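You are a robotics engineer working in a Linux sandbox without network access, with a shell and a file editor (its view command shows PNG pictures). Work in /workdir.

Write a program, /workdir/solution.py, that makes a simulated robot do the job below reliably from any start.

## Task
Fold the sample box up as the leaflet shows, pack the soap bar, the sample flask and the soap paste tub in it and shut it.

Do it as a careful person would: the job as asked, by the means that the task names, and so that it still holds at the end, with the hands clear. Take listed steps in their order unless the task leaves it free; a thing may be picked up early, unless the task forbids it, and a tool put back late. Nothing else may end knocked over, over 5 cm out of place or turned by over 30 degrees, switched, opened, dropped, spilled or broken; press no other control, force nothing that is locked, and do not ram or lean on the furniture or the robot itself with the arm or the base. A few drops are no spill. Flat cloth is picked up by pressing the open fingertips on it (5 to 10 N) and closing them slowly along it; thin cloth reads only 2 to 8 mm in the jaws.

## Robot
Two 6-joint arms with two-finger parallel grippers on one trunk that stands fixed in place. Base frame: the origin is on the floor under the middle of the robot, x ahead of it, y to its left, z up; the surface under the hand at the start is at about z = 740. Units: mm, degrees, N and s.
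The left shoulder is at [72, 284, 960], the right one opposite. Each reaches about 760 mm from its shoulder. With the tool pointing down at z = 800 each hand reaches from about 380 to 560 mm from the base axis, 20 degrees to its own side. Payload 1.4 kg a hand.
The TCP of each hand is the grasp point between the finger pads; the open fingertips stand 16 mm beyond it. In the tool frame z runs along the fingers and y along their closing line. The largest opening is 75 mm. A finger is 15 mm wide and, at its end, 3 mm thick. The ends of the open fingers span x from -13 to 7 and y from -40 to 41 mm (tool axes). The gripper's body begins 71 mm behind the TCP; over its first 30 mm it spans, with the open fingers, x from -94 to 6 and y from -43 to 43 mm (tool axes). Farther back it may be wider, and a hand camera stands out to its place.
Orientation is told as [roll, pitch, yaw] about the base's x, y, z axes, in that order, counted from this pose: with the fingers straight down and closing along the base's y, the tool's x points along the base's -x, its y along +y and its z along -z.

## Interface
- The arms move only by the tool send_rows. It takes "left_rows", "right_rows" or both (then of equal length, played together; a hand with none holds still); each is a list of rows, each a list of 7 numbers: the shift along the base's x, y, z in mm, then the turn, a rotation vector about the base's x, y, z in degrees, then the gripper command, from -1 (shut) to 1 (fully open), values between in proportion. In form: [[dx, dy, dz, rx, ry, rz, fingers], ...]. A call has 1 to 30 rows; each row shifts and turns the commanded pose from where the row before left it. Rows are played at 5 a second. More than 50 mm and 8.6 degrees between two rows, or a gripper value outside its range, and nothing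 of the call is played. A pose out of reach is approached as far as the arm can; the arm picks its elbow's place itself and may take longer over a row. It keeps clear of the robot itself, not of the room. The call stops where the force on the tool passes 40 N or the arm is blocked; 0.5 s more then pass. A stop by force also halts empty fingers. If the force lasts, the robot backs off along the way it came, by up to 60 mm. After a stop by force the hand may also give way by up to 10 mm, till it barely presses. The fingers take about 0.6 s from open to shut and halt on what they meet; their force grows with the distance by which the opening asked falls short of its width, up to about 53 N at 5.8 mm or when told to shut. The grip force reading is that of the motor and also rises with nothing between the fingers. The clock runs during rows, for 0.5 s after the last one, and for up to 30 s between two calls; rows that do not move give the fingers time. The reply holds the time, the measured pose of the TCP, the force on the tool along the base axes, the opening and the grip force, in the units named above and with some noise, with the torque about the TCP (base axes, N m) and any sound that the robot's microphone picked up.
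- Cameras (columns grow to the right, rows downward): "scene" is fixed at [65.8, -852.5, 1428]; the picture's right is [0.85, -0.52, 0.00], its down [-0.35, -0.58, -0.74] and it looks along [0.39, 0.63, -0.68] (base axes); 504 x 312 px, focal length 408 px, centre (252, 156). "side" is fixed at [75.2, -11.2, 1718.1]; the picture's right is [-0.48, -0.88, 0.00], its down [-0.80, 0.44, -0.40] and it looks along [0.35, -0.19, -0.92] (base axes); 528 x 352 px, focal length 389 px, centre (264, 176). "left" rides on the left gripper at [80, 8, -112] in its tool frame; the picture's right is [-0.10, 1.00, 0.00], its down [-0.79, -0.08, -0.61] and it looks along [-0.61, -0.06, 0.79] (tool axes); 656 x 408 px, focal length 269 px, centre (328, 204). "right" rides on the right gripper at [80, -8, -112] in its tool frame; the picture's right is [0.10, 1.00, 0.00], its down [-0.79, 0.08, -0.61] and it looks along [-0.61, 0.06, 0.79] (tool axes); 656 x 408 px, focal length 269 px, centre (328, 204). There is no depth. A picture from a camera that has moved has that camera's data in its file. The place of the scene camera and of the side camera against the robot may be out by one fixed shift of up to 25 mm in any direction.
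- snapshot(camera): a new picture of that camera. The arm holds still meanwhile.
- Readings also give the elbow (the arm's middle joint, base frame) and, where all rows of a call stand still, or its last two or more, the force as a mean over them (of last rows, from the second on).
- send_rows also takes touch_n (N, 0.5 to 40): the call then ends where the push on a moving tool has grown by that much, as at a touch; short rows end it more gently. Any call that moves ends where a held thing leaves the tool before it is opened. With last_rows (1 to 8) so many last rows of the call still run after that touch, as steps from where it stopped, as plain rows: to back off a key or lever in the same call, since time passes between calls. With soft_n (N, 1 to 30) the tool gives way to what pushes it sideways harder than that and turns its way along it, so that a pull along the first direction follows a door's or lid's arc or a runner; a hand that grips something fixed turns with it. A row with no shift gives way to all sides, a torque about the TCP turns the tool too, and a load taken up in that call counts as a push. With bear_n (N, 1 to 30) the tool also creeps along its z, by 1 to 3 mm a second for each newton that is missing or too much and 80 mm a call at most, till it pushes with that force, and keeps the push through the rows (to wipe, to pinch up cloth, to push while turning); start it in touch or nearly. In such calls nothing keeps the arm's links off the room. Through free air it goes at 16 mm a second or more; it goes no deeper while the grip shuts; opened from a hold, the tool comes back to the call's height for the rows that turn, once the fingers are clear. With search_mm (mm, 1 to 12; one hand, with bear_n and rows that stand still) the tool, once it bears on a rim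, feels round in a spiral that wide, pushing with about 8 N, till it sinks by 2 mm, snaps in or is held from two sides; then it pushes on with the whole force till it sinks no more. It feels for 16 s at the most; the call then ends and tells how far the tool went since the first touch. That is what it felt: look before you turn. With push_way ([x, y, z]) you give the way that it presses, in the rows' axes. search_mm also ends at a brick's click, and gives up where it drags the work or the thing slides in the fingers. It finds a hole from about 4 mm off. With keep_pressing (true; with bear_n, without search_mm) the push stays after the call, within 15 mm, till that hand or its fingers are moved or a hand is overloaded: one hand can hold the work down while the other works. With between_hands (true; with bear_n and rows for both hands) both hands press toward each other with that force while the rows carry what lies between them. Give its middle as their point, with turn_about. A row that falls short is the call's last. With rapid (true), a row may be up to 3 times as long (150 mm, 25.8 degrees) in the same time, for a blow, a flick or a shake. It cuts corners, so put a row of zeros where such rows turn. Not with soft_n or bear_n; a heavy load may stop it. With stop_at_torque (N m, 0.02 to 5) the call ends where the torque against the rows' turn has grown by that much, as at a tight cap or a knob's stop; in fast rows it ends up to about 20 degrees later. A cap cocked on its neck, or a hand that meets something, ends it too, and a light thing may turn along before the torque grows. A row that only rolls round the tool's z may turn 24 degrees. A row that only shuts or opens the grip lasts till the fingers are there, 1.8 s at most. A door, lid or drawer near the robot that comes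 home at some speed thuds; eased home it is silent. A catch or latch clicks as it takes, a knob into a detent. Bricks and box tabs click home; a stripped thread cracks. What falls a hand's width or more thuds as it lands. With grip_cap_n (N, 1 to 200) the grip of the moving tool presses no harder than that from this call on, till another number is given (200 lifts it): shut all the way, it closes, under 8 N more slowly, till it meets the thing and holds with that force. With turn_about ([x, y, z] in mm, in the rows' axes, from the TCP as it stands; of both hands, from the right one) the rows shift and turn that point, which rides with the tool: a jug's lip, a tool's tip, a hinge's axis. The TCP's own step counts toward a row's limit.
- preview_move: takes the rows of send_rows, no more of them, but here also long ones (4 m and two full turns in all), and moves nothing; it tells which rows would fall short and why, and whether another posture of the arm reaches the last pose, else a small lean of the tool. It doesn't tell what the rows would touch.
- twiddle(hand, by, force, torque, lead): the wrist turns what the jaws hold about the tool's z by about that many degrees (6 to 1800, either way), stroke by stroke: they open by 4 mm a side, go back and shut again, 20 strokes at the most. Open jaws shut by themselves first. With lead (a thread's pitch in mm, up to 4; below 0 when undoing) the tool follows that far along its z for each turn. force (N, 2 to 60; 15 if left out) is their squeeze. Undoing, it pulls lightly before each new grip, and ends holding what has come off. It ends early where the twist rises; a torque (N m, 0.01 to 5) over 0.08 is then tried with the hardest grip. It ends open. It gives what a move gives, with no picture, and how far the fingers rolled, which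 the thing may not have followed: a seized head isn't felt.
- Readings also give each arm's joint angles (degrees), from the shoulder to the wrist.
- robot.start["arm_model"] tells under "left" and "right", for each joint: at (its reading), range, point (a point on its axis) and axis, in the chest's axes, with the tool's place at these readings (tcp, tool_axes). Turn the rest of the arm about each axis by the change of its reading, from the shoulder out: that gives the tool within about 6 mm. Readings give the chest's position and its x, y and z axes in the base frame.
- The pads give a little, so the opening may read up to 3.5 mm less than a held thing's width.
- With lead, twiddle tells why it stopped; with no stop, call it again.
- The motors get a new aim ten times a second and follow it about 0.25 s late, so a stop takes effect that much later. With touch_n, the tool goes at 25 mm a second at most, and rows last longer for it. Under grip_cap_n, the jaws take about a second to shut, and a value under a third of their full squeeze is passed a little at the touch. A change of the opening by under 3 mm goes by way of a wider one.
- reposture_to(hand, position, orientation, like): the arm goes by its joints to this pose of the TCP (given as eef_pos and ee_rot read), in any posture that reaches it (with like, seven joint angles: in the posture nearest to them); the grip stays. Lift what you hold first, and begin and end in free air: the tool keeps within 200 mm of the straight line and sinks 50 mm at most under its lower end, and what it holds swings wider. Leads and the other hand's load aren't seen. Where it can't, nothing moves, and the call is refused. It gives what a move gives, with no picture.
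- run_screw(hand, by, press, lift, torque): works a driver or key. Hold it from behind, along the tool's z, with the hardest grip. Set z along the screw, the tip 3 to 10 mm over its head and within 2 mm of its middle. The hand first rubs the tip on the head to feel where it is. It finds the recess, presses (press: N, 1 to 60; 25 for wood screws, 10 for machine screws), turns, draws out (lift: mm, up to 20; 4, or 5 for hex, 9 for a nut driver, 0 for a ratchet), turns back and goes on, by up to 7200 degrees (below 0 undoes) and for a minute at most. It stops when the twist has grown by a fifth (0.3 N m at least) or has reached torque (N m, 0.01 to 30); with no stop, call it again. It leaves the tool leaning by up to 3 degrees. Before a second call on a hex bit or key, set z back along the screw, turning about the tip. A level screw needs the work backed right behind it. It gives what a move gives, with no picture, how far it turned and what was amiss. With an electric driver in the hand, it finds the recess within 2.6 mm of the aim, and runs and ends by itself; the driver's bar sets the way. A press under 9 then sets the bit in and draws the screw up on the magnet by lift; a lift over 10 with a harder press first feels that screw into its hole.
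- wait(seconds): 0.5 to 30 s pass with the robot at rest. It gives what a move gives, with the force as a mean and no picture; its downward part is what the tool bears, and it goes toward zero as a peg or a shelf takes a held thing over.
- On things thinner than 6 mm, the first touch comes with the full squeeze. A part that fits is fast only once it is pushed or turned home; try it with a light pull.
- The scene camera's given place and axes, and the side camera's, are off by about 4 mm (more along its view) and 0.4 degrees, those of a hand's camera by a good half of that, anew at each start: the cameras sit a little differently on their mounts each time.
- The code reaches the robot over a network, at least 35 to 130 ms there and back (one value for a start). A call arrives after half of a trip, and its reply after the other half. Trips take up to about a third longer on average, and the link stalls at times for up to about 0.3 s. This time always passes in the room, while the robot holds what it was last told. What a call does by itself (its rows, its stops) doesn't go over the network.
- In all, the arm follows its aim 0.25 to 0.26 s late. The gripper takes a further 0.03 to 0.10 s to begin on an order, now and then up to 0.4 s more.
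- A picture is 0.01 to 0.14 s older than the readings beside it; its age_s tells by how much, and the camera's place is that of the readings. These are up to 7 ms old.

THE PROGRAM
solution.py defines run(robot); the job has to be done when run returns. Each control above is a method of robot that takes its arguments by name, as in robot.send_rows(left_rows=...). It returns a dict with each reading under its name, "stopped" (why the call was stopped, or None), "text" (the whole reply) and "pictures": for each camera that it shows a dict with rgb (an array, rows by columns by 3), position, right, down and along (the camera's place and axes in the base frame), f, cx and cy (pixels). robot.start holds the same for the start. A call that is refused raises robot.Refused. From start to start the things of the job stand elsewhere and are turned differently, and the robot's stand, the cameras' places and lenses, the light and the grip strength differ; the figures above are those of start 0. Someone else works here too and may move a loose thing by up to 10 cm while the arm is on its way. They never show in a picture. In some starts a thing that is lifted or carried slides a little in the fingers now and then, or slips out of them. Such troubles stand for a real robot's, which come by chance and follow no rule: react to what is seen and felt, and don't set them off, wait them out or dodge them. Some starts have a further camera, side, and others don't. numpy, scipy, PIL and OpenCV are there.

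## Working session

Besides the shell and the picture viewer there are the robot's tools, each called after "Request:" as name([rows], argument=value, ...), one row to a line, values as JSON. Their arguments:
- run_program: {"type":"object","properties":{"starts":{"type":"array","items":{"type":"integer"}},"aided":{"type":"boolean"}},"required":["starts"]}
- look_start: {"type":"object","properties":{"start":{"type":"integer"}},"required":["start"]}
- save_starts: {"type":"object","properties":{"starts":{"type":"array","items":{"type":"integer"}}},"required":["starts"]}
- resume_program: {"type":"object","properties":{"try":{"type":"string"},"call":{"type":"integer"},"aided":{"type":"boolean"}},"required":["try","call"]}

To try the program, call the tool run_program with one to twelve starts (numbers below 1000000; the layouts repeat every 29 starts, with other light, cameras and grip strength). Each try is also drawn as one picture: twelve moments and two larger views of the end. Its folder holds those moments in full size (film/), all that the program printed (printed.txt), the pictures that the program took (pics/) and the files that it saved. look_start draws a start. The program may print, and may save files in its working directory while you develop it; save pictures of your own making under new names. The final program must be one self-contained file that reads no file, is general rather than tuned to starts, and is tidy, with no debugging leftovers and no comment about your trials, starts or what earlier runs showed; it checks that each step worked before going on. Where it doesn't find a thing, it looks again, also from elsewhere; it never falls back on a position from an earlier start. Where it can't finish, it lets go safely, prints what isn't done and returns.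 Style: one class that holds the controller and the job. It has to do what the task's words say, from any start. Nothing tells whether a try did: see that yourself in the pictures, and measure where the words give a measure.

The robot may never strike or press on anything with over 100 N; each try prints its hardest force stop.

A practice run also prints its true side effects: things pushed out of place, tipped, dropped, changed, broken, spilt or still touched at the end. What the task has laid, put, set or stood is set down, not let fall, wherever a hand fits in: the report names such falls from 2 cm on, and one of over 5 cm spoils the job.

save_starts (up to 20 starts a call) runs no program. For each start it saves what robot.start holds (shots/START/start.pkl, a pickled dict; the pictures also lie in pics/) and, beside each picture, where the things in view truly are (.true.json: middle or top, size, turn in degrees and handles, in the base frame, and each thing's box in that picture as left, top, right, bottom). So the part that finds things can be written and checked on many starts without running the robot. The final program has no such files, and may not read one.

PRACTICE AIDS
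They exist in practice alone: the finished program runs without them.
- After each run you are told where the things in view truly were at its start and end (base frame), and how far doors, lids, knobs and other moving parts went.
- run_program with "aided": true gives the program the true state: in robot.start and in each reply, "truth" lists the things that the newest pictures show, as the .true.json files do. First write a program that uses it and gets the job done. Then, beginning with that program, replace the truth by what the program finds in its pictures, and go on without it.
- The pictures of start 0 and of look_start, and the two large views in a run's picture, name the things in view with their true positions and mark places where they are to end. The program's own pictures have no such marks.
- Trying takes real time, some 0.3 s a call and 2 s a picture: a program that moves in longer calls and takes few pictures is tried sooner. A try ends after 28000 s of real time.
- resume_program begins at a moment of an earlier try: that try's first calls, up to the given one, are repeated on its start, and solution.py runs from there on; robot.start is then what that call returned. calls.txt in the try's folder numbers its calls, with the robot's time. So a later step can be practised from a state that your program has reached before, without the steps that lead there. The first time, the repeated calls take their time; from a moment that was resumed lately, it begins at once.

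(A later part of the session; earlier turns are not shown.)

View /workdir/runs/096_start60/film.png

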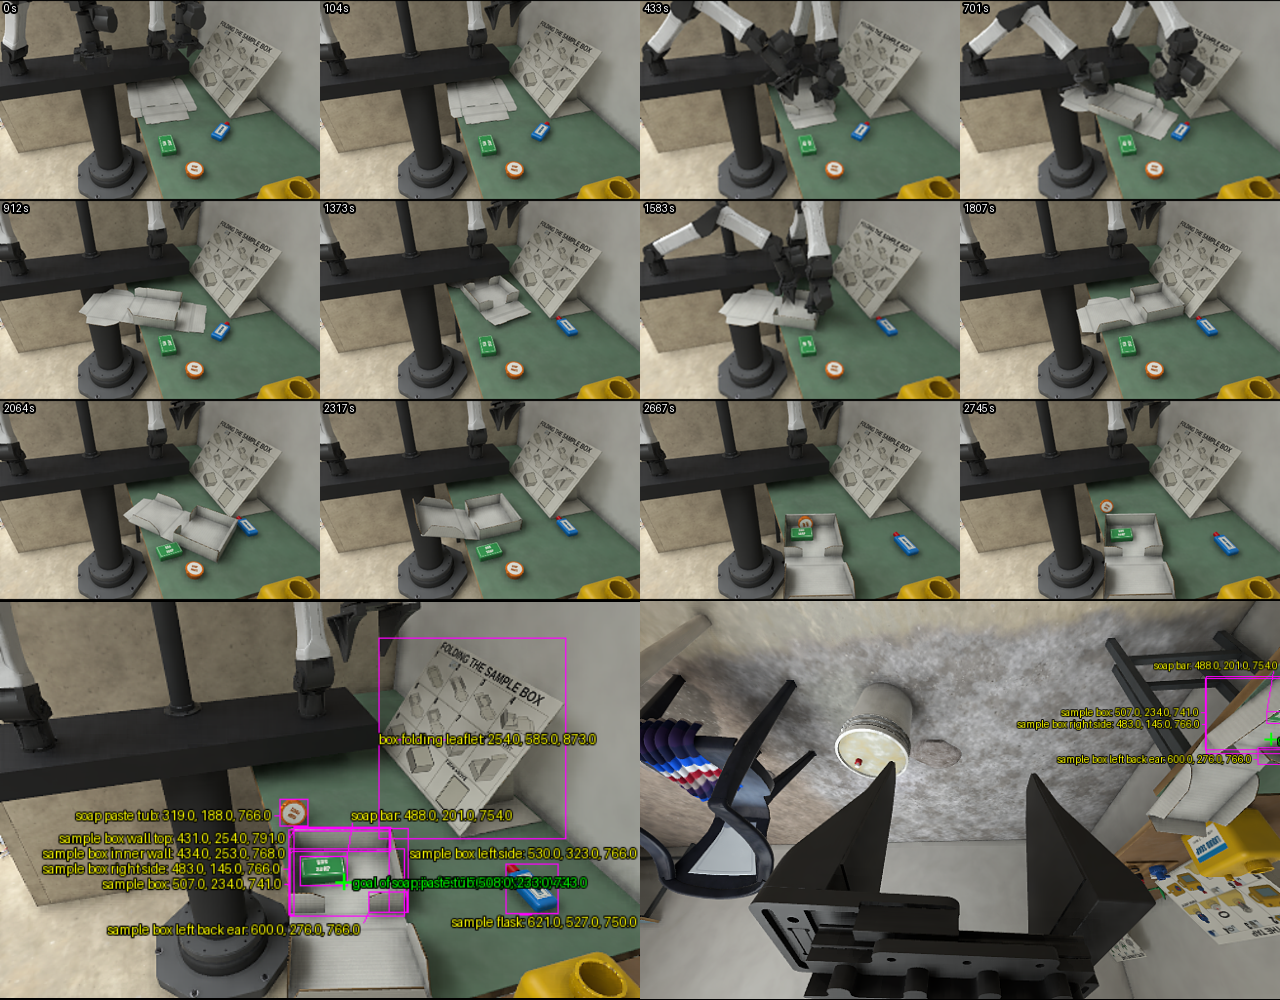

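```bash
cd /workdir && W=170 dev/st 096_start60 21 27 | cut -c1-200 | head -220
```

```text
== STEP 21 pack the sample flask
943  L[-121 -230 87] e[2.2 0.2 -3.8] F[6 1 0] w75.2 g0
945  L[117 -79 314] e[-0.5 0.1 1.3] F[-2 -1 2] w75.2 g0
 sample sample flask 1.00 [-9.1 4.9 0.5]
 way left cost 1.56 base [0. 44. 2.8] z [-0.3 -0.2 -0.9] x [0.9 -0.1 -0.3]
946  L[-127 -251 46] e[-0.5 1.6 -2.8] F[5 2 0] w61.9 g0 ask(588 524 750 y-179 t0)
 chks sample flask 0.75 [-90.3 -1.7 0.5] [-25. 3.5 0.5] [-25. 3.5 0.5]
!! failed it is not where it was
948  R[144 604 312] e[2.8 -0.4 0.4] F[-1 0 2] w74.9 g0 ask(621 527 750 y-179 t0)
949  L[117 -79 314] e[-0.9 -2.9 3.1] F[-2 -1 2] w61.9 g0
 sure 0.80 1
951  L[0 -43 148] e[0.5 3.4 -1.7] F[0 -1 2] w74.8 g0
953  L[121 -79 314] e[2.3 0.4 0.1] F[0 -1 -2] w74.8 g0
954  L[9 131 163] e[3. 0.9 1.2] F[0 1 2] w74.8 g0
956  L[121 -79 314] e[0.7 -1. -0.1] F[1 1 -2] w74.8 g0
 sure 0.97 3
 vis obs 3s [-0.1 -3.7 0.] flap=66(60) Lw=97(94) tub[-1. 8. 0.]
MARK 21 call 956
== STEP 22 pack the soap bar
957  L[-149 66 87] e[1.3 2. -3.2] F[4 0 0] w74.8 g0
959  L[116 -76 314] e[2.8 -1.1 2.1] F[-3 0 3] w74.8 g0
 sample soap bar 0.78 [-5.9 4.9 0.]
 way left cost 2.23 base [33. -18. 2.8] z [0. 0. -1.] x [1. -0. 0.]
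960  L[-156 70 40] e[-2.8 2.1 -2.] F[7 -2 0] w69.9 g0
 chks soap bar 0.81 [-5.9 4.9 0.] [-4.6 4.6 0.] [-4.6 4.6 0.]
962  L[-157 71 30] e[-5.2 2.3 4.6] F[7 -1 2] w69.9 g0
963  L[-157 71 30] e[-3. 0.7 -1.3] F[-5 1 0] w69.9 g0
964  L[-157 71 30] e[3.9 -0.9 -3.3] F[-5 1 -1] w69.9 g0
965  L[-157 71 30] e[3.2 -1.5 -1.8] F[1 0 -2] w69.9 g0
966  L[-157 71 5] e[0.3 -1.1 0.2] F[6 0 2] w69.9 g0
967  L[-157 71 5] e[1.2 -1.6 -3.5] F[4 1 2] w49.9 g9 bar(566 203 751 y93 t0)
968  L[-157 71 5] e[1.2 -1.6 -3.5] F[4 -1 2] w49.9 g10
969  L[-157 71 5] e[1.4 -1.6 -3.7] F[4 -1 2] w49.7 g39
970  L[-157 71 25] e[2.5 -2.5 -6.5] F[0 0 -3] w49.7 g40 bar(565 204 768 y93 t1)
971  L[33 -18 73] e[0.7 -1. -2.7] F[-4 1 -2] w49.7 g40 bar(369 285 817 y4 t0)
972  L[33 -18 73] e[1. -1. -1.2] F[-4 1 -2] w49.7 g39 bar(370 285 818 y3 t0)
973  L[33 -18 18] e[0.5 -1.3 0.3] F[-1 1 2] w49.7 g39 bar(369 285 765 y3 t0)
974  L[33 -18 8] e[1. -1.9 -1.5] F[-1 0 6] w49.7 g39 bar(368 285 754 y3 t0)
975  L[33 -18 8] e[1. -1.9 -1.3] F[1 -1 6] w49.7 g38
976  L[33 -18 8] e[1.1 -2.1 -0.9] F[0 -1 -1] w60.5 g0
977  L[33 -18 63] e[-0.5 -1.9 0.3] F[0 1 -3] w60.5 g0
978  R[145 606 312] e[5.3 0.1 -0.9] F[-1 1 1] w74.9 g0
979  L[116 -76 314] e[-1.2 0.9 4.5] F[0 1 -1] w60.5 g0
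 sure 0.74 1
981  L[0 -43 148] e[-0.1 -0.3 -2.6] F[0 0 1] w74.6 g0
983  L[122 -78 314] e[1.1 -1.3 0.7] F[0 1 -3] w74.6 g0
984  L[9 131 162] e[0.8 1.6 -2.] F[-1 0 2] w74.6 g0
986  L[122 -78 314] e[1.7 -0.3 -1.7] F[0 1 -3] w74.6 g0
 sure 0.95 3
 vis obs 5s [-0.3 -3.7 0.1] flap=65(60) tub[-1. 8. 0.]
MARK 22 call 986
== STEP 23 pack the soap paste tub
987  L[-239 24 87] e[5.2 1.4 -3.7] F[7 -3 0] w74.6 g0
989  L[116 -76 314] e[2.7 -1.6 2.2] F[-2 0 3] w74.6 g0
 sample soap paste tub 1.00 [-5.3 9.8 0.5]
 way left cost 1.82 base [-40. -20. 2.8] z [-0.4 -0.4 -0.9] x [0.8 0.4 -0.5]
990  L[-254 21 47] e[0.8 2.3 -3.2] F[8 -2 0] w74.6 g0
 chks soap paste tub 1.00 [-5.3 9.8 0.5] [-8.8 9.7 0.5] [-7.3 8.8 0.5]
992  L[-252 22 37] e[6.5 1. -11.2] F[-2 0 0] w74.6 g0
993  L[-252 22 37] e[-0.9 1.1 -5.1] F[-1 0 -2] w74.6 g0
994  L[-252 22 37] e[-0.9 1.1 1.1] F[-8 1 -1] w74.6 g0
995  L[-252 22 12] e[-1.8 1.2 6.5] F[0 1 2] w74.6 g0
996  L[-252 22 12] e[0.7 -0.6 -0.6] F[7 0 1] w74.6 g0
997  L[-252 22 12] e[0.6 -0.2 -0.8] F[7 0 0] w54.2 g6 tub(660 254 751 y60 t0)
998  L[-252 22 12] e[0.5 -0.2 -0.8] F[7 0 1] w54.2 g6
999  L[-252 22 12] e[0.6 -0.4 -1.2] F[7 -1 2] w53.6 g37 tub(661 254 751 y60 t0)
1000  L[-252 22 32] e[5.5 -1.3 -11.4] F[1 0 -3] w53.6 g36 tub(655 255 760 y60 t1)
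1001  L[-43 -23 79] e[3.4 -0.1 -3.3] F[-6 1 -1] w53.6 g37 tub(444 290 812 y122 t2)
1002  L[-43 -23 79] e[-1.4 -0.1 -1.] F[-1 -2 -3] w53.6 g37 tub(449 290 814 y123 t1)
1003  L[-43 -23 24] e[5. -0.1 -2.1] F[0 0 1] w53.6 g37 tub(442 290 758 y123 t1)
1004 stop in row 2 (left hand): the held thing left the tool; the commanded pose is now the measured one w24.8 g2 w74.9 g0 tub(441 303 753 y130 t0)
1006  L[-50 -21 27] e[0. 0. 0.] F[-1 0 1] w0.1 g36 tub(438 311 753 y133 t0)
1007  L[-43 -23 14] e[3.9 2.5 -8.6] F[0 1 5] w0.1 g36 tub(437 307 769 y137 t74)
1008  L[-43 -23 14] e[3.5 2.3 -8.1] F[0 1 2] w0.1 g35 tub(437 306 768 y141 t76)
1009  L[-43 -23 14] e[4.7 -1. -7.4] F[0 1 1] w11.1 g0 bar(369 285 754 y3 t0) box(404 266 741 y-177 t0) tub(431 317 769 y152 t76)
1010  L[-43 -23 69] e[-2.5 0.3 -1.3] F[0 -1 -2] w11.1 g0
1011  R[145 606 312] e[-1.6 0.1 -1.6] F[2 -1 -4] w74.9 g0
1012  L[116 -76 314] e[0. 0.8 1.3] F[1 1 -2] w11.1 g0
 sure 0.74 1
1014  L[0 -43 148] e[-0.2 0.1 1.4] F[-1 0 2] w75.2 g0
1016  L[123 -78 314] e[1.8 0.5 -0.2] F[0 0 -2] w75.2 g0
1017  L[55 126 213] e[-2. 3.9 -0.1] F[4 -3 -2] w75.2 g0
1019  L[123 -78 314] e[3.2 -1.8 -1.1] F[-3 1 1] w75.2 g0
 sure 0.95 3
 vis obs 3s [1.4 -4.1 -0.1] flap=63(60) Lw=98(94) tub[-22. 12. -18.]
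MARK 23 call 1019
== STEP 24 pack the soap paste tub
1020  L[-11 -43 87] e[-0.6 2.1 -3.2] F[4 -1 0] w75.2 g0
1022  L[116 -76 314] e[1.7 -2. 1.6] F[-1 0 2] w75.2 g0
 sample soap paste tub 0.67 [0.3 0.7 -18.5]
 way left cost 4.17 base [9.8 -160.9 0.] z [0.1 0.1 -1.] x [0.7 -0.7 -0.]
1023  L[-31 -46 43] e[-0.1 -0.1 -0.4] F[0 0 2] w75.2 g0
 chks soap paste tub 0.61 [0.3 0.7 -18.5] [-6.6 -11.7 -18.5] [-4.8 -8.4 -18.5]
1025  L[-25 -37 33] e[0.1 0.9 0.8] F[1 0 2] w75.2 g0
1026  L[-25 -37 8] e[-0.6 0.8 12.4] F[2 1 9] w75.2 g0
1027  L[-25 -37 8] e[-0.8 0. 11.7] F[3 2 16] w75.2 g0 bar(369 286 755 y3 t2)
1028  L[-25 -37 8] e[20. -7.3 13.] F[3 2 17] w15.5 g9 bar(373 287 754 y3 t0) box(405 266 741 y-178 t0) tub(437 327 770 y9 t87)
1029  L[-25 -37 8] e[19.9 -7.3 13.] F[3 1 18] w15.5 g10 tub(437 327 770 y8 t87)
1030  L[-25 -37 8] e[1.7 -5. -5.6] F[-1 1 7] w0.0 g20 bar(371 289 754 y3 t0) box(407 269 741 y-178 t0) iw=99 tub(443 333 770 y13 t88) wt=80
1031  L[-25 -37 8] e[1.7 -5. -5.6] F[0 3 7] w0.0 g19
1032  L[-25 -37 8] e[4.8 -6. -4.2] F[0 0 1] w11.0 g0 bar(366 289 754 y4 t0) tub(444 333 770 y13 t88)
1033  L[-25 -37 63] e[-0.5 -3. -0.5] F[-1 1 -2] w11.1 g0
1034  R[143 607 312] e[-4.7 -0.3 1.1] F[-1 0 0] w74.9 g0
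1035  L[116 -76 314] e[2. -0.5 2.8] F[1 1 -2] w11.1 g0
 sure 0.76 1
1037  L[0 -43 148] e[1.1 3. -2.8] F[0 0 1] w74.7 g0
1039  L[128 -77 314] e[0.3 1.2 1.5] F[0 1 -2] w74.7 g0
1040  R[48 158 147] e[6. -2.4 -0.7] F[5 5 -2] w74.9 g0
1042  R[154 606 312] e[1.6 1.1 1.2] F[-2 0 3] w74.9 g0
 sure 0.94 3
 vis obs 5s [0.3 -2.5 0.6] tub[26. 32. -20.]
MARK 24 call 1042
== STEP 25 pack the soap paste tub
1043  L[-54 -91 87] e[1.5 1.3 -1.1] F[5 0 0] w74.7 g0
1045  L[121 -74 314] e[0.9 -0.6 3.3] F[-1 1 2] w74.7 g0
 sample soap paste tub 0.61 [0.6 -5.4 -19.5]
1046  L[-34 -69 87] e[-1. -1.3 -2.2] F[4 1 0] w74.7 g0
1048  L[121 -74 314] e[1.3 3.6 3.2] F[-1 -1 2] w74.7 g0
 sample soap paste tub 0.58 [-1.7 0.2 -19.5]
 way left cost 3.40 base [-44. -20. 2.8] z [-0.2 -0.1 -1.] x [0.2 1. -0.2]
1049  L[-40 -59 46] e[1.6 1.3 -2.] F[-1 -1 1] w74.7 g0
 chks soap paste tub 0.33 [-1.7 0.2 -19.5] [10.1 -0.4 -19.5] [5.5 -0.5 -19.5]
1051  L[-47 -58 36] e[0.3 0. 0.4] F[5 -1 1] w74.7 g0
1052  L[-47 -58 11] e[0.7 0.4 1.6] F[-2 0 1] w74.7 g0
1053  L[-47 -58 11] e[0.7 0.4 -1.4] F[1 0 3] w30.9 g8 bar(387 262 761 y18 t7) box(433 250 751 y-163 t7) bw=21 iw=103 tub(441 322 772 y34 t83) wt=77
1054  L[-47 -58 11] e[0.8 0.4 -1.4] F[0 0 3] w30.9 g7 tub(441 322 772 y35 t83)
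1055  L[-47 -58 11] e[0.8 0.4 -1.6] F[0 -2 2] w29.8 g35 bar(387 262 762 y18 t8) box(433 250 753 y-163 t8) tub(441 322 773 y36 t82)
1056  L[-47 -58 31] e[2.4 0.3 -4.7] F[0 0 -5] w29.7 g34 bar(386 262 779 y18 t8) box(432 250 770 y-163 t8) tub(440 322 790 y37 t82)
1057  L[-45 -21 79] e[10. -3.1 -7.3] F[-1 0 0] w29.3 g34 bar(468 203 821 y79 t7) box(501 237 812 y-103 t7) tub(443 280 834 y92 t84)
1058  L[-45 -21 79] e[2.5 -2.9 -5.3] F[-2 1 -5] w29.3 g34 bar(476 203 823 y79 t8) box(509 238 815 y-102 t8) tub(450 280 836 y97 t82)
1059  L[-45 -21 79] e[7.6 -0.8 -5.8] F[1 1 -5] w29.3 g33 bar(470 201 823 y79 t7) box(503 235 814 y-102 t7) tub(445 278 835 y94 t83)
1060  L[-45 -21 79] e[5.2 -1.3 -2.2] F[0 0 -5] w29.3 g33 bar(473 202 828 y79 t8) box(506 236 819 y-102 t8) tub(447 279 839 y95 t82)
1061  L[-45 -21 24] e[8.8 -0.5 -3.4] F[0 1 0] w29.3 g34 bar(469 201 772 y79 t8) box(502 235 763 y-102 t8) tub(443 278 783 y94 t83)
1062  L[-45 -21 24] e[4. -3.6 -3.5] F[3 -1 -1] w29.3 g33 bar(474 205 770 y79 t9) box(507 239 762 y-102 t9) tub(448 281 782 y97 t82)
1063  L[-45 -21 24] e[3.6 -2.4 -1.4] F[2 -1 -3] w29.3 g34 bar(474 203 772 y79 t8) box(507 238 764 y-102 t8) tub(448 280 784 y96 t82)
1064  L[-45 -21 24] e[2.9 -1.8 -0.6] F[0 0 -4] w29.3 g33 bar(474 202 773 y79 t8) box(507 236 765 y-103 t8) tub(448 279 785 y96 t82)
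1065  L[-45 -21 14] e[11.1 0.7 -4.3] F[0 -1 5] w29.3 g34 bar(466 199 761 y78 t7) box(500 233 752 y-103 t7) tub(441 276 772 y92 t84)
1066  L[-45 -21 14] e[10.6 1. -3.9] F[0 -1 5] w29.7 g34
1067  L[-45 -21 14] e[10.7 -0.3 -3.9] F[0 0 0] w40.5 g0 bar(468 199 754 y79 t0) box(500 233 741 y-103 t0) bw=19 tub(446 275 770 y86 t86) wt=76
1068  L[-45 -21 69] e[-1.3 1.4 1.] F[0 0 -3] w40.5 g0 bar(474 198 754 y76 t0) box(507 231 741 y-105 t0) bw=20 tub(456 274 770 y95 t81)
1069  R[144 609 312] e[4.8 1.1 -1.5] F[-1 -1 2] w74.9 g0
1070  L[121 -74 314] e[0.2 2.6 3.7] F[-1 1 -2] w40.5 g0
 sure 0.73 1
1072  L[37 -43 141] e[4.9 0.7 -1.8] F[-1 -7 -1] w75.0 g0
1074  L[-45 -252 314] e[1.4 -2.6 4.] F[0 2 2] w75.0 g0
1075  L[56 72 201] e[1.5 0. -2.3] F[1 -7 -2] w75.0 g0 lid=-2
1077  L[-45 -252 314] e[-0.8 -0.8 2.7] F[0 2 2] w75.0 g0
 sure 0.90 3
 vis obs 7s [-2.9 -6.1 1.] Rw=96(93) bar[0. 9. -2.] tub[-21. 13. -20.]
MARK 25 call 1077
== STEP 26 pack the soap paste tub
1078  L[-49 -83 87] e[-2.4 -0.1 -2.8] F[3 -4 1] w75.0 g0
1080  L[-48 -238 314] e[2.3 -1.9 2.6] F[-1 1 2] w75.0 g0
 sample soap paste tub 0.56 [5.9 -1.5 -19.5]
 way left cost 3.44 base [36.7 -201.6 0.] z [-0.2 0. -1.] x [0.9 0.3 -0.2]
1081  L[-26 -53 43] e[2.6 -0.5 -2.2] F[1 -4 0] w75.0 g0
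 chks soap paste tub 0.53 [5.9 -1.5 -19.5] [20.9 -6.8 -19.5] [14.7 -4.1 -19.5]
1083  L[-26 -43 33] e[1.8 -0.5 -0.8] F[1 -5 1] w75.0 g0
1084  L[-26 -43 8] e[1.8 0.4 11.6] F[-1 -1 8] w74.9 g0
1085  L[-26 -43 8] e[1.2 0.5 10.6] F[-1 0 11] w75.0 g0
1086  L[-26 -43 8] e[7.6 1.5 10.5] F[1 -3 12] w53.7 g8 bar(476 201 754 y77 t0) tub(453 263 769 y101 t84)
1087  L[-26 -43 8] e[7.6 1.7 10.5] F[1 -2 12] w53.4 g5 bar(477 201 754 y77 t0) tub(453 263 769 y99 t84)
1088 stop in row 1 (left hand): the held thing left the tool; the commanded pose is now the measured one w14.5 g1 w74.9 g0 bar(484 210 754 y76 t0) box(508 233 741 y-105 t
1090  L[-11 -36 22] e[0. 0. 0.] F[0 -1 1] w0.0 g0 bar(485 205 754 y76 t0) tub(447 229 769 y-154 t77)
1091  L[-11 -36 22] e[-0.9 1.3 -0.3] F[1 -1 2] w0.0 g0
1092  L[-11 -36 22] e[-0.8 1.8 -0.4] F[0 -2 2] w11.0 g0 bar(485 203 754 y77 t0)
1093  L[-11 -36 77] e[-1.1 0.3 -2.4] F[-1 0 -2] w11.0 g0 tub(447 228 769 y-144 t79)
1094  R[613 -64 312] e[-1.2 -0. -2.4] F[0 -2 -2] w74.9 g0
1095  L[-48 -238 314] e[-1.4 -0.2 2.4] F[-1 2 2] w11.0 g0
 sure 0.83 1
1097  L[0 -42 147] e[1.3 0.6 -3.1] F[1 -6 -1] w74.9 g0
1099  L[-45 -242 314] e[0.7 -3.7 1.7] F[-1 2 2] w74.9 g0
1100  L[-26 79 208] e[0.5 -2.4 -0.2] F[-1 -8 -2] w74.9 g0
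1102  L[-45 -242 314] e[-1.4 -1. 1.5] F[0 1 2] w74.9 g0
 sure 0.93 3
 vis obs 3s [-4.8 -5.8 0.9] bar[-9. 8. -2.] tub[-22. 12. -18.]
MARK 26 call 1102
== STEP 27 pack the soap paste tub
1103  L[3 -75 87] e[1.6 -2.2 -3.9] F[1 -6 0] w74.9 g0
1105  L[-43 -239 314] e[-0. -1.8 3.] F[0 1 2] w74.9 g0
 sample soap paste tub 0.50 [5.3 -3.6 -18.5]
 way left cost 3.83 base [72.9 -147.2 0.] z [0. 0.2 -1.] x [0.3 -0.9 -0.2]
1106  L[27 -51 43] e[-1.5 -2.5 -1.4] F[-1 0 1] w74.9 g0
 chks soap paste tub 0.56 [5.3 -3.6 -18.5] [19.8 -6.6 -18.5] [14.2 -4.1 -18.5]
1108  L[25 -42 33] e[-1.6 1.1 1.] F[0 -5 1] w74.9 g0
1109  L[25 -42 33] e[0.7 2. 0.6] F[-1 -1 1] w74.9 g0
1110  L[25 -42 33] e[0.2 0.1 -0.7] F[0 2 1] w74.9 g0
1111  L[25 -42 8] e[-0.8 0. 10.] F[0 -1 6] w74.9 g0
1112  L[25 -42 8] e[1.2 -0.1 8.6] F[-1 -2 11] w74.9 g0 tub(447 228 769 y-144 t78)
1113  L[25 -42 8] e[5.2 1.5 8.] F[-2 -3 11] w64.5 g6 bar(487 203 754 y77 t0) tub(446 225 768 y-149 t77)
1114  L[25 -42 8] e[5.2 1.6 8.] F[-1 -1 12] w64.5 g6
1115  L[25 -42 8] e[3.2 1.7 1.3] F[0 0 10] w53.1 g39 bar(490 200 754 y79 t0) tub(446 225 768 y-148 t76)
1116  L[25 -42 28] e[1.3 -0.1 -5.6] F[0 0 -2] w53.1 g40 bar(489 201 754 y79 t0) box(507 234 741 y-105 t0) tub(446 228 781 y-145 t77)
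1117  L[75 -152 28] e[0.1 -1.4 -5.] F[-1 0 1] w53.1 g40 bar(488 201 754 y79 t0) tub(324 204 781 y-126 t78)
1118  L[75 -152 28] e[0.6 -2.6 -4.2] F[-1 4 -2] w53.1 g39 tub(322 204 781 y-125 t78)
1119  L[75 -152 28] e[0.4 0.7 1.4] F[0 1 -3] w53.1 g39 tub(325 203 786 y-128 t77)
1120  L[75 -152 18] e[0.4 -1.4 -0.5] F[-1 0 1] w53.1 g40 tub(323 204 775 y-126 t77)
1121  L[75 -152 8] e[-0.3 -3.8 0.] F[0 0 9] w53.1 g39 tub(320 205 766 y-125 t78)
1122  L[75 -152 8] e[-0.2 -3.5 0.1] F[-1 -1 8] w53.1 g39 tub(321 205 766 y-125 t78)
1123  L[75 -152 8] e[0. -3.5 0.7] F[0 0 1] w64.3 g0 tub(320 200 766 y-116 t76)
1124  L[75 -152 63] e[-0.7 4.1 0.5] F[1 0 -2] w64.3 g0 tub(319 188 766 y-106 t76)
1125  R[617 -64 312] e[-3. 3.8 0.7] F[0 0 -1] w74.9 g0
1126  L[-43 -239 314] e[-1.3 0. 0.8] F[1 0 -3] w64.3 g0
 sure 0.85 1
1128  L[0 -42 147] e[2.2 1.1 -2.1] F[0 -6 -1] w75.1 g0
1130  L[-45 -238 314] e[0.8 -1. 2.2] F[0 2 2] w75.1 g0
1131  L[-26 79 208] e[1.8 -1.5 -2.9] F[-1 -8 -2] w75.1 g0
1133  L[-45 -238 314] e[0.8 -1.7 1.] F[0 3 2] w75.1 g0
 sure 0.93 3
 vis obs 3s [-4.8 -6.5 0.8] bar[-13. 11. -2.] tub[-15. -2. -16.]
MARK 27 call 1133
```

```bash
cd /workdir && cat src/47_pack.py src/60_job.py src/90_run.py
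```

```text
    # ---- packing

    def sample_ways(self, name, askew, first, second):
        """Ways to hold a sample at one of the second places with a grip that also serves at one of the first."""
        ways = []
        for hand in HANDS:
            firsts = self.ways_for(hand, sample_stroke(name, first, sample_grips(name, askew)), self.box)
            if firsts := firsts[:12] + firsts[12::len(firsts) // 24 + 1]:
                shared = np.array([way.grip for way in firsts]), np.array([way.cost for way in firsts])
                ways += self.ways_for(hand, sample_stroke(name, second, shared), self.box)
        return sorted(ways, key=lambda way: way.cost)

    def lying(self, name):
        """Where a sample's underside is, in the box."""
        return inverse(self.box) @ self.items[name] @ shift(0, 0, -SAMPLES[name][0][2] / 2)

    def is_inside(self, name):
        return name in self.items and np.all(np.abs(self.lying(name)[:2, 3]) < (88, 80))

    def is_packed(self, name):
        """Whether a sample was set down in the box, clear of where the wings and the flap come down, and leaves room for the others."""
        if not self.is_inside(name) or name in self.fallen:
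            return False
        (length, width, _), pose = SAMPLES[name][0], self.lying(name)
        reach = np.abs(pose[:2, :2]) @ (length / 2, width / 2) if length > width else width / 2
        off = np.abs(carry(self.slots(name)[0] - pose, np.outer((-0.5, 0.5), (length - width) * EX))[..., :2]).max((1, 2)).min()
        in_way = off > 8 and any(self.slots(other)[1].min() > 4 for other in SAMPLES if not self.is_inside(other))
        return np.all(np.abs(pose[:2, 3] - (0, 7)) + reach < (79, 71)) and pose[2, 3] < 12 and not in_way

    def free_places(self, name, route=()):
        """Places on the mat where a sample can be put down clear of all else, and of the box on a route; far ones cost most."""
        x, y, yaw = grid(range(-385, 0, 45), range(-480, 441, 45), range(0, 360, 45))
        places = self.table @ shift(x, y, 0) @ turn(EZ, yaw)
        blocks = BODY + furniture(self.table, 10) + [block for box in (self.box, *route) for block in self.loose_blocks(box, (name,), -9)]
        blocks.append((self.box, (-90, -80, 0), (90, 80, 50)))
        places = places[(clearance((carry(places, [(-25, 0, 0), (25, 0, 0)]), 28), blocks) > 18) & (places[:, 0, 3] > 220)]
        x, y = places[:, :2, 3].T
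        stretch = np.maximum(np.hypot(x - 60, np.abs(y) - 300) - 520, 0)
        return inverse(self.box) @ places, np.linalg.norm((places - self.items[name])[:, :3, 3], axis=1) / 400 + (stretch / 60) ** 2

    def slots(self, name):
        """A sample's places in the box; those that another sample takes up cost most."""
        (length, width, height), across, along = SAMPLES[name]
        x, yaw = grid(across, range(0, 360, 180 if length > width else 30))
        places = shift(x, along, CARD) @ turn(EZ, yaw)
        ends = carry(self.box @ places, [(end * (length - width) / 2, 0, height / 2) for end in (-1, 0, 1)])
        return places, np.clip(-clearance((ends, width / 2), self.room + self.loose_blocks(self.box, (*PANELS, name))), 0, None)

    def plan_transfer(self, name, route):
        """The way to put a sample out of a route's way, or else into the box, if need be by way of a better place on the mat."""
        here, slots = ([self.lying(name)], [0]), self.slots(name)
        if route:
            return next(iter(self.sample_ways(name, True, here, self.free_places(name, route))), None)
        ways = self.sample_ways(name, False, here, slots)
        if not ways or ways[0].cost > 3.5:
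            stops = self.sample_ways(name, False, slots, self.free_places(name))
            stops = list({way.base.tobytes(): way for way in stops[::-1] if not ways or way.cost < ways[0].cost - 1}.values())
            if stops:
                ways = self.sample_ways(name, True, here, ([way.base for way in stops], [way.cost for way in stops])) or ways
        return ways[0] if ways else None

    def roomier_place(self, name):
        """Where the box hinders taking a sample up or putting it in, a route to where it doesn't."""
        pick = self.plan(sample_stroke(name, ([self.lying(name)], [0]), sample_grips(name, True), PANELS), self.box)
        put = sample_stroke(name, self.slots(name), sample_grips(name, False))
        if not pick or self.is_inside(name):
            return None
        balls = np.r_[pick.balls[0], [self.items[name][:3, 3]]], np.r_[pick.balls[1], 50]
        if clearance(balls, self.loose_blocks(self.box, SAMPLES)) > 10 and self.plan(put, self.box, None, 6):
            return None
        routes = (route for route in self.box_routes()
                  if clearance(balls, self.loose_blocks(route[-1], SAMPLES)) > 25 and name not in self.in_way(route))
        return next((route for route in islice(routes, 0, 200, 4) if self.plan(put, route[-1], None, 4)), None)

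    def transfer(self, name, put):
        """Takes a sample to where a way puts it."""
        hand, (length, width, height) = put.hand, SAMPLES[name][0]
        pick = SimpleNamespace(hand=hand, base=self.lying(name), grip=put.grip)

        def held():
            return self.reading[hand + "_width"] > 12

        self.come_to(pick, shift(0, 0, 35), width + 20)
        self.check_sample(name, self.look(hand))
        pick.base = self.lying(name)
        self.go(pick, shift(0, 0, 25))
        self.settle(hand, 2)
        self.go(pick, np.eye(4), speed=30)
        self.settle(hand, 3, 1)
        self.grip(hand, 0, grip_cap_n=7)
        self.grip(hand, 0)
        self.grip(hand, 0, grip_cap_n=40)
        del self.items[name]
        self.arms[hand].load = carry(inverse(put.grip), [(end * (length - width) / 2, 0, height) for end in (-1, 1)])
        if held() and self.go(pick, shift(0, 0, 20)):
            self.travel(hand, self.joints(hand, self.place_of(put, shift(0, 0, 65 if put.base[2, 3] > 1 else 20))))
        if held():
            self.settle(hand, 2)
            self.go(put, shift(0, 0, 10), speed=40)
        if held():
            self.settle(hand, 2)
            self.go(put, np.eye(4), push=-4 * EZ, speed=12)
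        self.fallen = self.fallen - {name} if held() else self.fallen | {name}
        self.arms[hand].load = np.zeros((0, 3))
        self.items[name] = self.tip(hand) @ inverse(put.grip) @ shift(0, 0, height / 2)
        self.go(put)
        self.grip(hand, self.reading[hand + "_width"] + 11, grip_cap_n=200)
        self.move(hand, shift(0, 0, 55) @ self.aim(hand))

    # ---- the job

    def better_place(self, stroke, hold, limit, least):
        """A route to where a stroke costs under a limit, or else the least, with that cost."""
        best = None
        for count, route in enumerate(self.box_routes()):
            way = self.plan(stroke, route[-1], hold, least)
            if way and self.carry_way(route[-1], []):
                least, best = way.cost, route
            if best and least < limit + count / 200:
                break
        return best, least

    def prepare(self, stroke, hold=None, limit=2.5):
        """The way to do a stroke, after the box has been slid to where that goes well."""
        way = self.plan(stroke, self.box, hold)
        for _ in range(3):
            if way and way.cost < limit + 0.7 or not self.can_slide():
                break
            route, least = self.better_place(stroke, hold, limit, way.cost - 0.7 if way else 99)
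            if not route:
                break
            self.move_box(route)
            way, limit = self.plan(stroke, self.box, hold), max(limit, least)
        if not way:
            raise InterruptedError("no arm can get at it")
        return way

    def in_way(self, route):
        """The samples that the box would meet on a route."""
        points = carry(np.array(route), self.card_points()).reshape(-1, 3)
        return [name for name, pose in self.items.items()
                if not self.is_inside(name) and block_distance(points, sample_block(name, pose)).min() < 4]

    def move_box(self, route):
        for name in self.in_way(route):
            self.pack(name, route)
            self.withdraw()
        self.slide_box(route)

    def can_slide(self):
        return max(self.angles[name] for name in SIDES) > 40

    def fold_panel(self, name):
        angle = 102 if name == "lid flap" else 140
        while angle > 90 and not self.can_slide() and not self.plan(self.lift_stroke(name, angle - 90), self.box):
            angle -= 10
        way = self.prepare(self.lift_stroke(name, angle - 90))
        if self.angles[name] < 19:
            self.lift(name, way)
        else:
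            self.straddle(name, way)
        self.pinch_up(name, way, angle)

    def fold_wing(self, name):
        self.overbent[name] = self.overbent.get(name, 148) + 5
        self.flatten(name, self.prepare(self.lift_stroke(name, 50)), self.overbent[name])

    def fold_ear(self, name):
        start, hold = max(self.angles[name], 0), hold_stroke((-45, 35, 105, 180, 250), STEADY)
        for end in (150, 125, 105, 85, 65):
            way = self.plan(self.ear_stroke(name, start, end), self.box, hold, 5.3)
            if way and (end == 150 or rest_angle(end) > start + 20):
                break
        else:
            end = 150 if start > 20 else 85
            way = self.prepare(self.ear_stroke(name, start, end), hold, 3.8)
        self.hold_down(way.hold, STEADY)
        self.twist_ear(name, way, start, end)

    def crease_front(self, name):
        way = self.prepare(self.lift_stroke(name, 0, 40), limit=1.8)
        self.lift(name, way)
        self.creased = True
        self.go(way, lift_pose(0, 56, 40), width=60)

    def fold_front(self):
        way = self.prepare(self.roll_stroke(), hold_stroke(), 4.5)
        self.hold_down(way.hold)
        self.roll_front(way)
        self.lock_front(way)

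    def fold_back(self):
        raised = self.crease("back wall") @ turn(EX, 60)
        swept = [(raised, (-90, 0, -200), (90, 202, 0))] + [(raised, (x - 2, 62, -200), (x + 2, 190, 36)) for x in (-86, 86)]
        way = self.prepare(self.open_stroke(), hold_stroke((-40, 0), shuns=swept), 3.5)
        self.hold_down(way.hold)
        self.raise_lid(way)

    def pack(self, name, route=()):
        self.find_sample(name)
        if self.is_packed(name):
            return
        for margin in (10, -3, -20):
            self.room = furniture(self.table, margin)
            way = self.plan_transfer(name, route)
            aside = not route and (not way or way.cost > 7) and self.roomier_place(name)
            self.room = furniture(self.table, 10)
            if aside:
                return self.move_box(aside)
            if way:
                return self.transfer(name, way)
        self.fallen.discard(name)
        raise InterruptedError("no arm can get at it")

    def shut_box(self):
        self.shut_lid(self.prepare(self.shut_stroke(), self.tuck_stroke(), 4))

    def press_lid(self):
        """Presses down a lid that stands ajar with its flap tucked in."""
        way = self.prepare(hold_stroke((-25,), 6, LID_TOP + CARD, touches=LID))
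        self.come_to(way, shift(0, 0, 55), 0)
        self.go(way, np.eye(4), push=-6 * EZ, speed=12)
        self.note(self.robot.wait(seconds=20))
        self.go(way, shift(0, 0, 40), speed=20)

    def open_steps(self):
        """The steps that are not yet done, in their order, each as its words, its action and the panels that it moves."""
        angles = self.angles
        done, slope = self.tries - self.failures, angles["back wall"] + angles["lid"]
        lid_flat, tucked = self.edge("lid")[2] < 32, slope > 158 and "lid flap" in self.overbent
        upright = 70 if self.handled.intersection(EARS) else 82
        steps = [(angles[name] < upright - 2 * done[words], words, partial(self.fold_panel, name), [name])
                 for name in SIDES for words in [f"fold the {name} up"]]
        steps += [(angles[name] < 80 and lid_flat, f"fold the {name} in", partial(self.fold_ear, name), [name]) for name in EARS]
        steps += [(not self.locked and self.edge("inner wall")[2] < (6 if self.creased else 16), "crease the inner wall",
                   partial(self.crease_front, "inner wall"), FRONT[:3]), (not self.locked, "roll the front wall over", self.fold_front, FRONT)]
        for name in WINGS:
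            steps += [(lid_flat and angles[name] < 72, f"fold the {name} up", partial(self.fold_panel, name), [name]),
                      (lid_flat and (angles[name] < 90 or name not in self.overbent), f"fold the {name} in", partial(self.fold_wing, name), [name])]
        steps += [(lid_flat and angles["lid flap"] < 42, "fold the lid flap in", partial(self.fold_panel, "lid flap"), ["lid flap"]),
                  (lid_flat, "fold the back wall up", self.fold_back, LID[:2])]
        for name in sorted(SAMPLES, key=lambda name: self.failures[f"pack the {name}"]):
            steps.append((not tucked and not self.is_packed(name), f"pack the {name}", partial(self.pack, name), FRONT[:1]))
        steps += [(not tucked, "shut the lid", self.shut_box, LID[:3]),
                  (tucked and slope < 175.5 - 3 * done["press the lid down"], "press the lid down", self.press_lid, LID[:2])]
        steps = [step for needed, *step in steps if needed]
        if not self.can_slide():
            ways = [self.plan(self.lift_stroke(name, 50), self.box) or self.plan(self.lift_stroke(name, 0), self.box) for name in SIDES]
            if ways[1] and (not ways[0] or ways[1].cost < ways[0].cost):
                steps[:2] = steps[1::-1]
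        return steps

    def withdraw(self):
        """Lets go and takes both hands away."""
        for hand, arm in self.arms.items():
            if arm.push.any():
                self.move(hand)
            if self.reading[hand + "_width"] > arm.width + 1.5:
                self.grip(hand, self.reading[hand + "_width"] + 14, grip_cap_n=200)
        for hand in sorted(HANDS, key=lambda hand: -self.aim(hand)[2, 3]):
            height = self.aim(hand)[2, 3] - TABLE
            if height < 30:
                self.move(hand, self.aim(hand) @ shift(0, 0, height - 40))
            self.travel(hand, REST)

    def work(self):
        self.survey()
        self.observe()
        while self.in_view and (steps := self.open_steps()):
            if self.tries[steps[0][0]] >= MOST_TRIES or self.reading["clock"] > MOST_SECONDS:
                print("Not done:", "; ".join(words for words, _, _ in steps))
                return
            self.attempt(*steps[0])
        print("The box is folded, packed and shut." if self.in_view else "Not done: the box is not to be seen, so it is not known to be shut.")

    def attempt(self, words, action, focus):
        self.variant = self.tries[words]
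        self.tries[words] += 1
        try:
            action()
        except (InterruptedError, self.robot.Refused) as trouble:
            print(f"Could not {words}: {trouble}")
            self.failures[words] += 1
        self.withdraw()
        self.observe(focus)



def run(robot):
    BoxPacker(robot).work()
```

```bash
cd /workdir && cat src/04s_samples.py; sed -n 1,200p src/00_head.py
```

```text
def sample_corners(name):
    """Points that span a sample, from its middle."""
    length, width, height = SAMPLES[name][0]
    radius = 6 if length > width else width / 2
    ring = (radius - 0.6) * COMPASS + np.sign(COMPASS) * (length / 2 - radius, width / 2 - radius, 0)
    points = np.r_[ring + (height / 2 - 2) * EZ, ring - (height / 2 - 2) * EZ]
    if name == "sample flask":
        return np.r_[np.minimum(points, SHOULDER), 9.5 * COMPASS[:, ::-1] + length / 2 * EX]
    return points


def sample_mask(name, view):
    """Where a view has a sample's colours."""
    hue, saturation, value = np.moveaxis(cv2.cvtColor(cv2.GaussianBlur(view["image"], (0, 0), 0.6), cv2.COLOR_RGB2HSV), -1, 0)
    return np.any([(np.abs((hue - middle + 180) % 360 - 180) < spread) & (saturation > least) & (saturation * value > 65 * least)
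                   for middle, spread, least in HUES[name]], 0)


def sample_patches(name, view, table):
    """The pixels of the largest patches on the table that have a sample's colours."""
    mask = sample_mask(name, view)
    _, labels, sizes, centres = cv2.connectedComponentsWithStats(cv2.dilate(np.uint8(mask), np.ones((5, 5))))
    spots = unproject(view, view["pose"], centres, TABLE + 12)
    rays = view["pose"][:3, 3] - spots
    likely = ((block_distance(spots, (table, (*MAT.min(0), -99), (*MAT.max(0), 99))) < 5) & (sizes[:, 4] > 90)
              & (unit(rays)[:, 2] > np.where(np.linalg.norm(rays, axis=1) < 240, 0.15, 0.42)))
    return [np.argwhere(mask & (labels == i))[:, ::-1] for i in np.argsort(-sizes[:, 4]) if i and likely[i]][:3]


def lies_within(name, view, patch, pose):
    """Whether a patch lies within the silhouette of a sample at a pose."""
    outline = project(view, view["pose"], carry(pose, 1.2 * sample_corners(name)))
    return np.all((patch @ COMPASS[:, :2].T).max(0) < (outline @ COMPASS[:, :2].T).max(0))


def fit_sample(name, view, patch):
    """The pose in which a sample's silhouette spans a patch of its colours, and the share of the silhouette that then fits."""
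    reaches, corners = patch @ COMPASS[:, :2].T, sample_corners(name)
    clear = sample(view["covered"], patch[reaches.argmax(0)] + 3 * COMPASS[:, :2], 1) == 0
    middle = unproject(view, view["pose"], patch.mean(0), TABLE + 12)
    scale = 0.6 + 2 * view["f"] / np.linalg.norm(view["pose"][:3, 3] - middle)

    def pose(x, yaw, height):
        return on_table(*(middle[:2] + x[:2]), yaw + x[2]) @ shift(0, 0, SAMPLES[name][0][2] / 2 + height)

    def misfit(x, *start):
        lack = (project(view, view["pose"], carry(pose(x, *start), corners)) @ COMPASS[:, :2].T).max(0) - reaches.max(0) - 0.8
        return np.r_[np.where(clear, lack, np.minimum(lack, 0)) / scale, x / 30]

    fits = [(least_squares(misfit, np.zeros(3), args=start, loss="cauchy", max_nfev=15), start) for start in zip(*grid(range(0, 360, 60), (0, 24)))]
    fit, start = min(fits, key=lambda fit: fit[0].cost * (1 + fit[1][1] / 12))
    return pose(fit.x, *start), np.mean(clear & (np.abs(fit.fun[:-3]) < 1.2))


"""Folds the sample box, packs the three soap samples in it and shuts it."""
from collections import Counter
from contextlib import suppress
from functools import partial
from itertools import islice
from types import SimpleNamespace

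import cv2
import numpy as np
from scipy.optimize import least_squares
from scipy.sparse.csgraph import dijkstra
from scipy.spatial import cKDTree
from scipy.spatial.transform import Rotation

HANDS = ("left", "right")
SIGN = {"left": 1, "right": -1}
OTHER = {"left": "right", "right": "left"}
EX, EY, EZ = np.eye(3)
DOWN = np.diag([-1.0, 1.0, -1.0, 1.0])
TABLE = 740.0
CARD = 2.8
TIP = 16.0
HOLD = 20.0
STEADY = 12.0
PRESS = 23.0
BITE = 14.0
FORK, WIDE_FORK = 46.0, 74.0
TUCK = 110.0
LID_TOP = 50.4
SHOULDER = 28.0
LONGEST_LEAD = 112.0
MOST_TRIES = 9
MOST_SECONDS = 6000
FREE = np.zeros(3)
RAIL = np.array([-94.0, 0, -82])
STIFFNESS = np.array([80.0, 80, 80, 10, 10, 10])
FRICTION = np.array([0.43, 0.66, 0.88, 0.97, 0.78, 0.75])
LOAD_FRICTION = np.array([0, 0.073, 0, 0, 0, 0])
SAG = np.array([0, 0.025, 0.02, 0, 1.1, 0])
JOINT_RANGE = np.array([[-148, 173], [-88, 118], [2, 175], [-88, 88], [2, 178], [-118, 118]], float)
LINKS = ((20, 0, 0), (0, 0, 264), (245, 0, 60), (74, 0, 0), (0, 0, 0), (166.3 + TIP, 0, -44))
BODY = [(np.eye(4), (-400, -450, 790), (182, 450, 875)), (np.eye(4), (0, -45, 0), (105, 45, 1800)),
        (np.eye(4), (0, 240, 860), (120, 360, 1010)), (np.eye(4), (0, -360, 860), (120, -240, 1010))]
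REST = np.array([-10.0, -12, 95, 80, 90, 0])
FINGER_BALLS = np.array([(-6, 12, -66, 13), (-45, 12, -68, 12), (-84, 12, -78, 12), (-2, 6, -38, 8), (-17, 5, -36, 7),
                         (-33, 5, -45, 7), (-22, 2, -26, 4), (-62, 8, -70, 10)], float)
HAND_BALLS = np.array([(x, y, -89, 14) for x in (-11, -47, -83) for y in (-32, 0, 32)]
                      + [(-44, 0, z, 30) for z in (-120, -150, -182)] + [(30, 0, -137, 12), (84, 0, -134, 22)], float)
ARM_BALLS = {1: np.array([(0, 0, z, 42) for z in (140, 200, 264)], float),
             2: np.array([(x, 0, 60, 36) for x in (60, 110, 155, 200, 245)], float),
             3: np.array([(74, 0, 72, 40), (35, 0, 25, 32)], float)}

CELL, MAP = 7, 170
# The free part of the mat, from the middle of the leaflet; x points to the wall behind it.
MAT = np.array([(100, -545), (100, -210), (-96, -210), (-96, 210), (100, 210), (100, 535), (-450, 535), (-450, -545)], float)
# Each panel: its parent, the middle of its crease, the way it lies from there, its half length and its width.
PANELS = {
    "left side": ("floor", (-91.5, 0), 180, 78.2, 49), "right side": ("floor", (91.5, 0), 0, 78.2, 49),
    "left front ear": ("left side", (-115.8, -78.2), -90, 22.7, 58.8),
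    "right front ear": ("right side", (115.8, -78.2), -90, 22.7, 58.8),
    "left back ear": ("left side", (-115.8, 78.2), 90, 22.7, 55.3),
    "right back ear": ("right side", (115.8, 78.2), 90, 22.7, 55.3),
    "front wall": ("floor", (0, -81.5), -90, 90.5, 49.1), "wall top": ("front wall", (0, -130.6), -90, 87, 6.8),
    "inner wall": ("wall top", (0, -137.4), -90, 87, 45.8), "back wall": ("floor", (0, 81.5), 90, 90.5, 49),
    "lid": ("back wall", (0, 130.5), 90, 87, 152.9), "lid flap": ("lid", (0, 283.4), 90, 80, 40.1),
    "left lid wing": ("lid", (-87, 207), 180, 69, 39), "right lid wing": ("lid", (87, 207), 0, 69, 39)}
SIDES, EARS, WINGS = (tuple(name for name in PANELS if kind in name) for kind in ("side", "ear", "wing"))
FRONT = ("front wall", "wall top", "inner wall", "left front ear", "right front ear")
LID = ("back wall", "lid", "lid flap", "left lid wing", "right lid wing")
# Each sample: its size, the places across the box that it may take, and its place along the box.
SAMPLES = {"sample flask": ((100, 42, 21), (-18, 0, 18), 44), "soap bar": ((78, 50, 22), (-33, 33), -18),
           "soap paste tub": ((55, 55, 21), (-44, 44, -40, 40), -20)}
# The colours of each sample: a hue, how far it may be off, and the least saturation.
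HUES = {"sample flask": ((210, 22, 0.5), (355, 12, 0.5)), "soap bar": ((130, 25, 0.45),), "soap paste tub": ((22, 11, 0.45),)}
# Half of the flat blank's outline, from the middle of its floor; the lid lies toward +y.
OUTLINE = np.array([
    (0, -183.2), (32.5, -183.2), (34.5, -186.2), (66.5, -186.2), (68.5, -183.2), (87, -183.2), (87, -138),
    (np.nan, np.nan), (93, -137), (129, -137), (138.5, -115), (138.5, -78.2), (140.5, -78.2), (140.5, 78.2),
    (138.5, 78.2), (138.5, 109), (128.7, 133.5), (93, 133.5), (np.nan, np.nan), (93.9, 137.9), (101.5, 142.7),
    (109, 150.7), (115, 159.3), (120.5, 169.5), (126, 183), (126, 261.4), (87, 276), (np.nan, np.nan),
    (80.4, 283.4), (71, 323.5), (0, 323.5)])
BLANK = np.array([corner for corner in np.r_[OUTLINE, OUTLINE[::-1] * (-1, 1)] if np.isfinite(corner[0])], np.float32)
# Silhouette of one open finger as its hand's camera sees it, from the TCP in tool axes.
FINGER = np.array([
    (6, 61.4, -59.2), (6, 61.5, -51.7), (6, 52.1, -28.9), (6, 44.7, -11.2), (6, 40.1, 15), (6, 37.5, 15.6),
    (-5.2, 37.5, 16), (-19.1, 37.5, 0.2), (-35.7, 37.5, -25.2)])


def unit(v):
    v = np.asarray(v, float)
    return v / np.maximum(np.linalg.norm(v, axis=-1, keepdims=True), 1e-9)


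def turn(axis, degrees):
    """Pose, or poses, turned about a unit axis through the origin."""
    x, y, z = axis
    cross = np.array([[0, -z, y, 0], [z, 0, -x, 0], [-y, x, 0, 0], [0, 0, 0, 0]])
    angle = np.radians(np.asarray(degrees, float))[..., None, None]
    return np.eye(4) + np.sin(angle) * cross + (1 - np.cos(angle)) * (cross @ cross)


def frame(rotation=np.eye(3), origin=(0, 0, 0)):
    pose = np.eye(4)
    pose[:3, :3], pose[:3, 3] = rotation[:3, :3], origin
    return pose


def shift(x, y, z):
    pose = np.tile(np.eye(4), np.broadcast(x, y, z).shape + (1, 1))
    pose[..., 0, 3], pose[..., 1, 3], pose[..., 2, 3] = x, y, z
    return pose


def grid(*ranges):
    """All combinations of the ranges' values, as one flat array for each range."""
    return [part.ravel().astype(float) for part in np.meshgrid(*ranges, indexing="ij")]


COMPASS = turn(EZ, np.arange(5, 360, 10))[:, :3, 0]


def inverse(pose):
    return np.linalg.inv(pose)


def carry(pose, points):
    """A point or a row of points, taken along by a pose or by each of many poses."""
    points = np.asarray(points, float)
    origin = pose[..., :3, 3] if points.ndim == 1 else pose[..., None, :3, 3]
    return points @ np.swapaxes(pose[..., :3, :3], -1, -2) + origin


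def gap(start, end):
    """Shift and rotation vector (degrees) that lead from one pose to another."""
    spin = Rotation.from_matrix(end[:3, :3] @ start[:3, :3].T).as_rotvec(degrees=True)
    return np.r_[end[:3, 3] - start[:3, 3], spin]


def nudge(pose, step):
    """The pose after a shift and a turn about its own origin."""
    angle = np.linalg.norm(step[3:])
    return frame(turn(unit(step[3:]), angle) @ pose, pose[:3, 3] + step[:3])


def on_table(x, y, yaw):
    return shift(x, y, TABLE) @ turn(EZ, yaw)


def heading(pose):
    return np.degrees(np.arctan2(pose[1, 0], pose[0, 0]))


def joint_axes(hand):
    return -SIGN[hand] * EZ, EY, EY, EY, SIGN[hand] * EZ, -SIGN[hand] * EX


def links(hand, q):
    """Poses of an arm's six links, each from its joint, and last that of the fingertips."""
    pose, poses = shift(60, 300 * SIGN[hand], 960), []
    for axis, angle, link in zip(joint_axes(hand), np.moveaxis(q - (0, 0, 90, 0, 90, 0), -1, 0), LINKS):
        poses.append(pose @ turn(axis, angle))
        pose = poses[-1] @ shift(*link)
    return poses + [pose @ turn(EY, 90)]


def forward(hand, q):
    return links(hand, q)[-1]


def joints_for(hand, pose):
    """Joint angles for fingertip poses; out of reach, the elbow comes out under its range."""
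    side = SIGN[hand]
    x, y, z = np.moveaxis(carry(pose, (-44, 0, -166.3 - TIP)) - (60, 300 * side, 960), -1, 0)
    yaw = np.arctan2(y, x)
    local = turn(EZ, -np.degrees(yaw)) @ pose
    pitch = (np.arctan2(-local[..., 2, 2], local[..., 0, 2]) + np.pi / 2) % (2 * np.pi) - np.pi / 2
    swing = np.arcsin(np.clip(local[..., 1, 2], -1, 1))
    out, up = np.hypot(x, y) - 20 - 74 * np.cos(pitch), z + 74 * np.sin(pitch)
    upper, fore = 264.0, np.hypot(245, 60)
    cosine = (out ** 2 + up ** 2 - upper ** 2 - fore ** 2) / (2 * upper * fore)
    bend = np.arccos(np.clip(cosine, -1, 1)) - np.arccosh(np.maximum(cosine, 1))
    shoulder = np.arctan2(out, up) - np.arctan2(fore * np.sin(bend), upper + fore * np.cos(bend))
    elbow = bend + np.arctan2(60, 245)
    rest = turn(EZ, -np.degrees(swing)) @ turn(EY, -np.degrees(pitch)) @ local
    return np.degrees(np.stack([-side * yaw, shoulder, elbow, pitch - shoulder - elbow + np.pi / 2,
                                np.pi / 2 + side * swing, -side * np.arctan2(rest[..., 2, 1], rest[..., 1, 1])], -1))


def leeway(q):
    """Degrees left to the nearest joint limit or to the stretched elbow."""
    return np.minimum(np.minimum(q - JOINT_RANGE[:, 0], JOINT_RANGE[:, 1] - q).min(-1), (q[..., 2] - 24) / 2)


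def joint_torque(hand, poses, point, force):
    """Torque in N m on each joint from a force at a point."""
    return np.stack([(np.cross(pose[..., :3, :3] @ axis, point - pose[..., :3, 3]) * force).sum(-1)
                     for pose, axis in zip(poses, joint_axes(hand))], -1) / 1000


def lead_for(hand, q, force, at=FREE):
```

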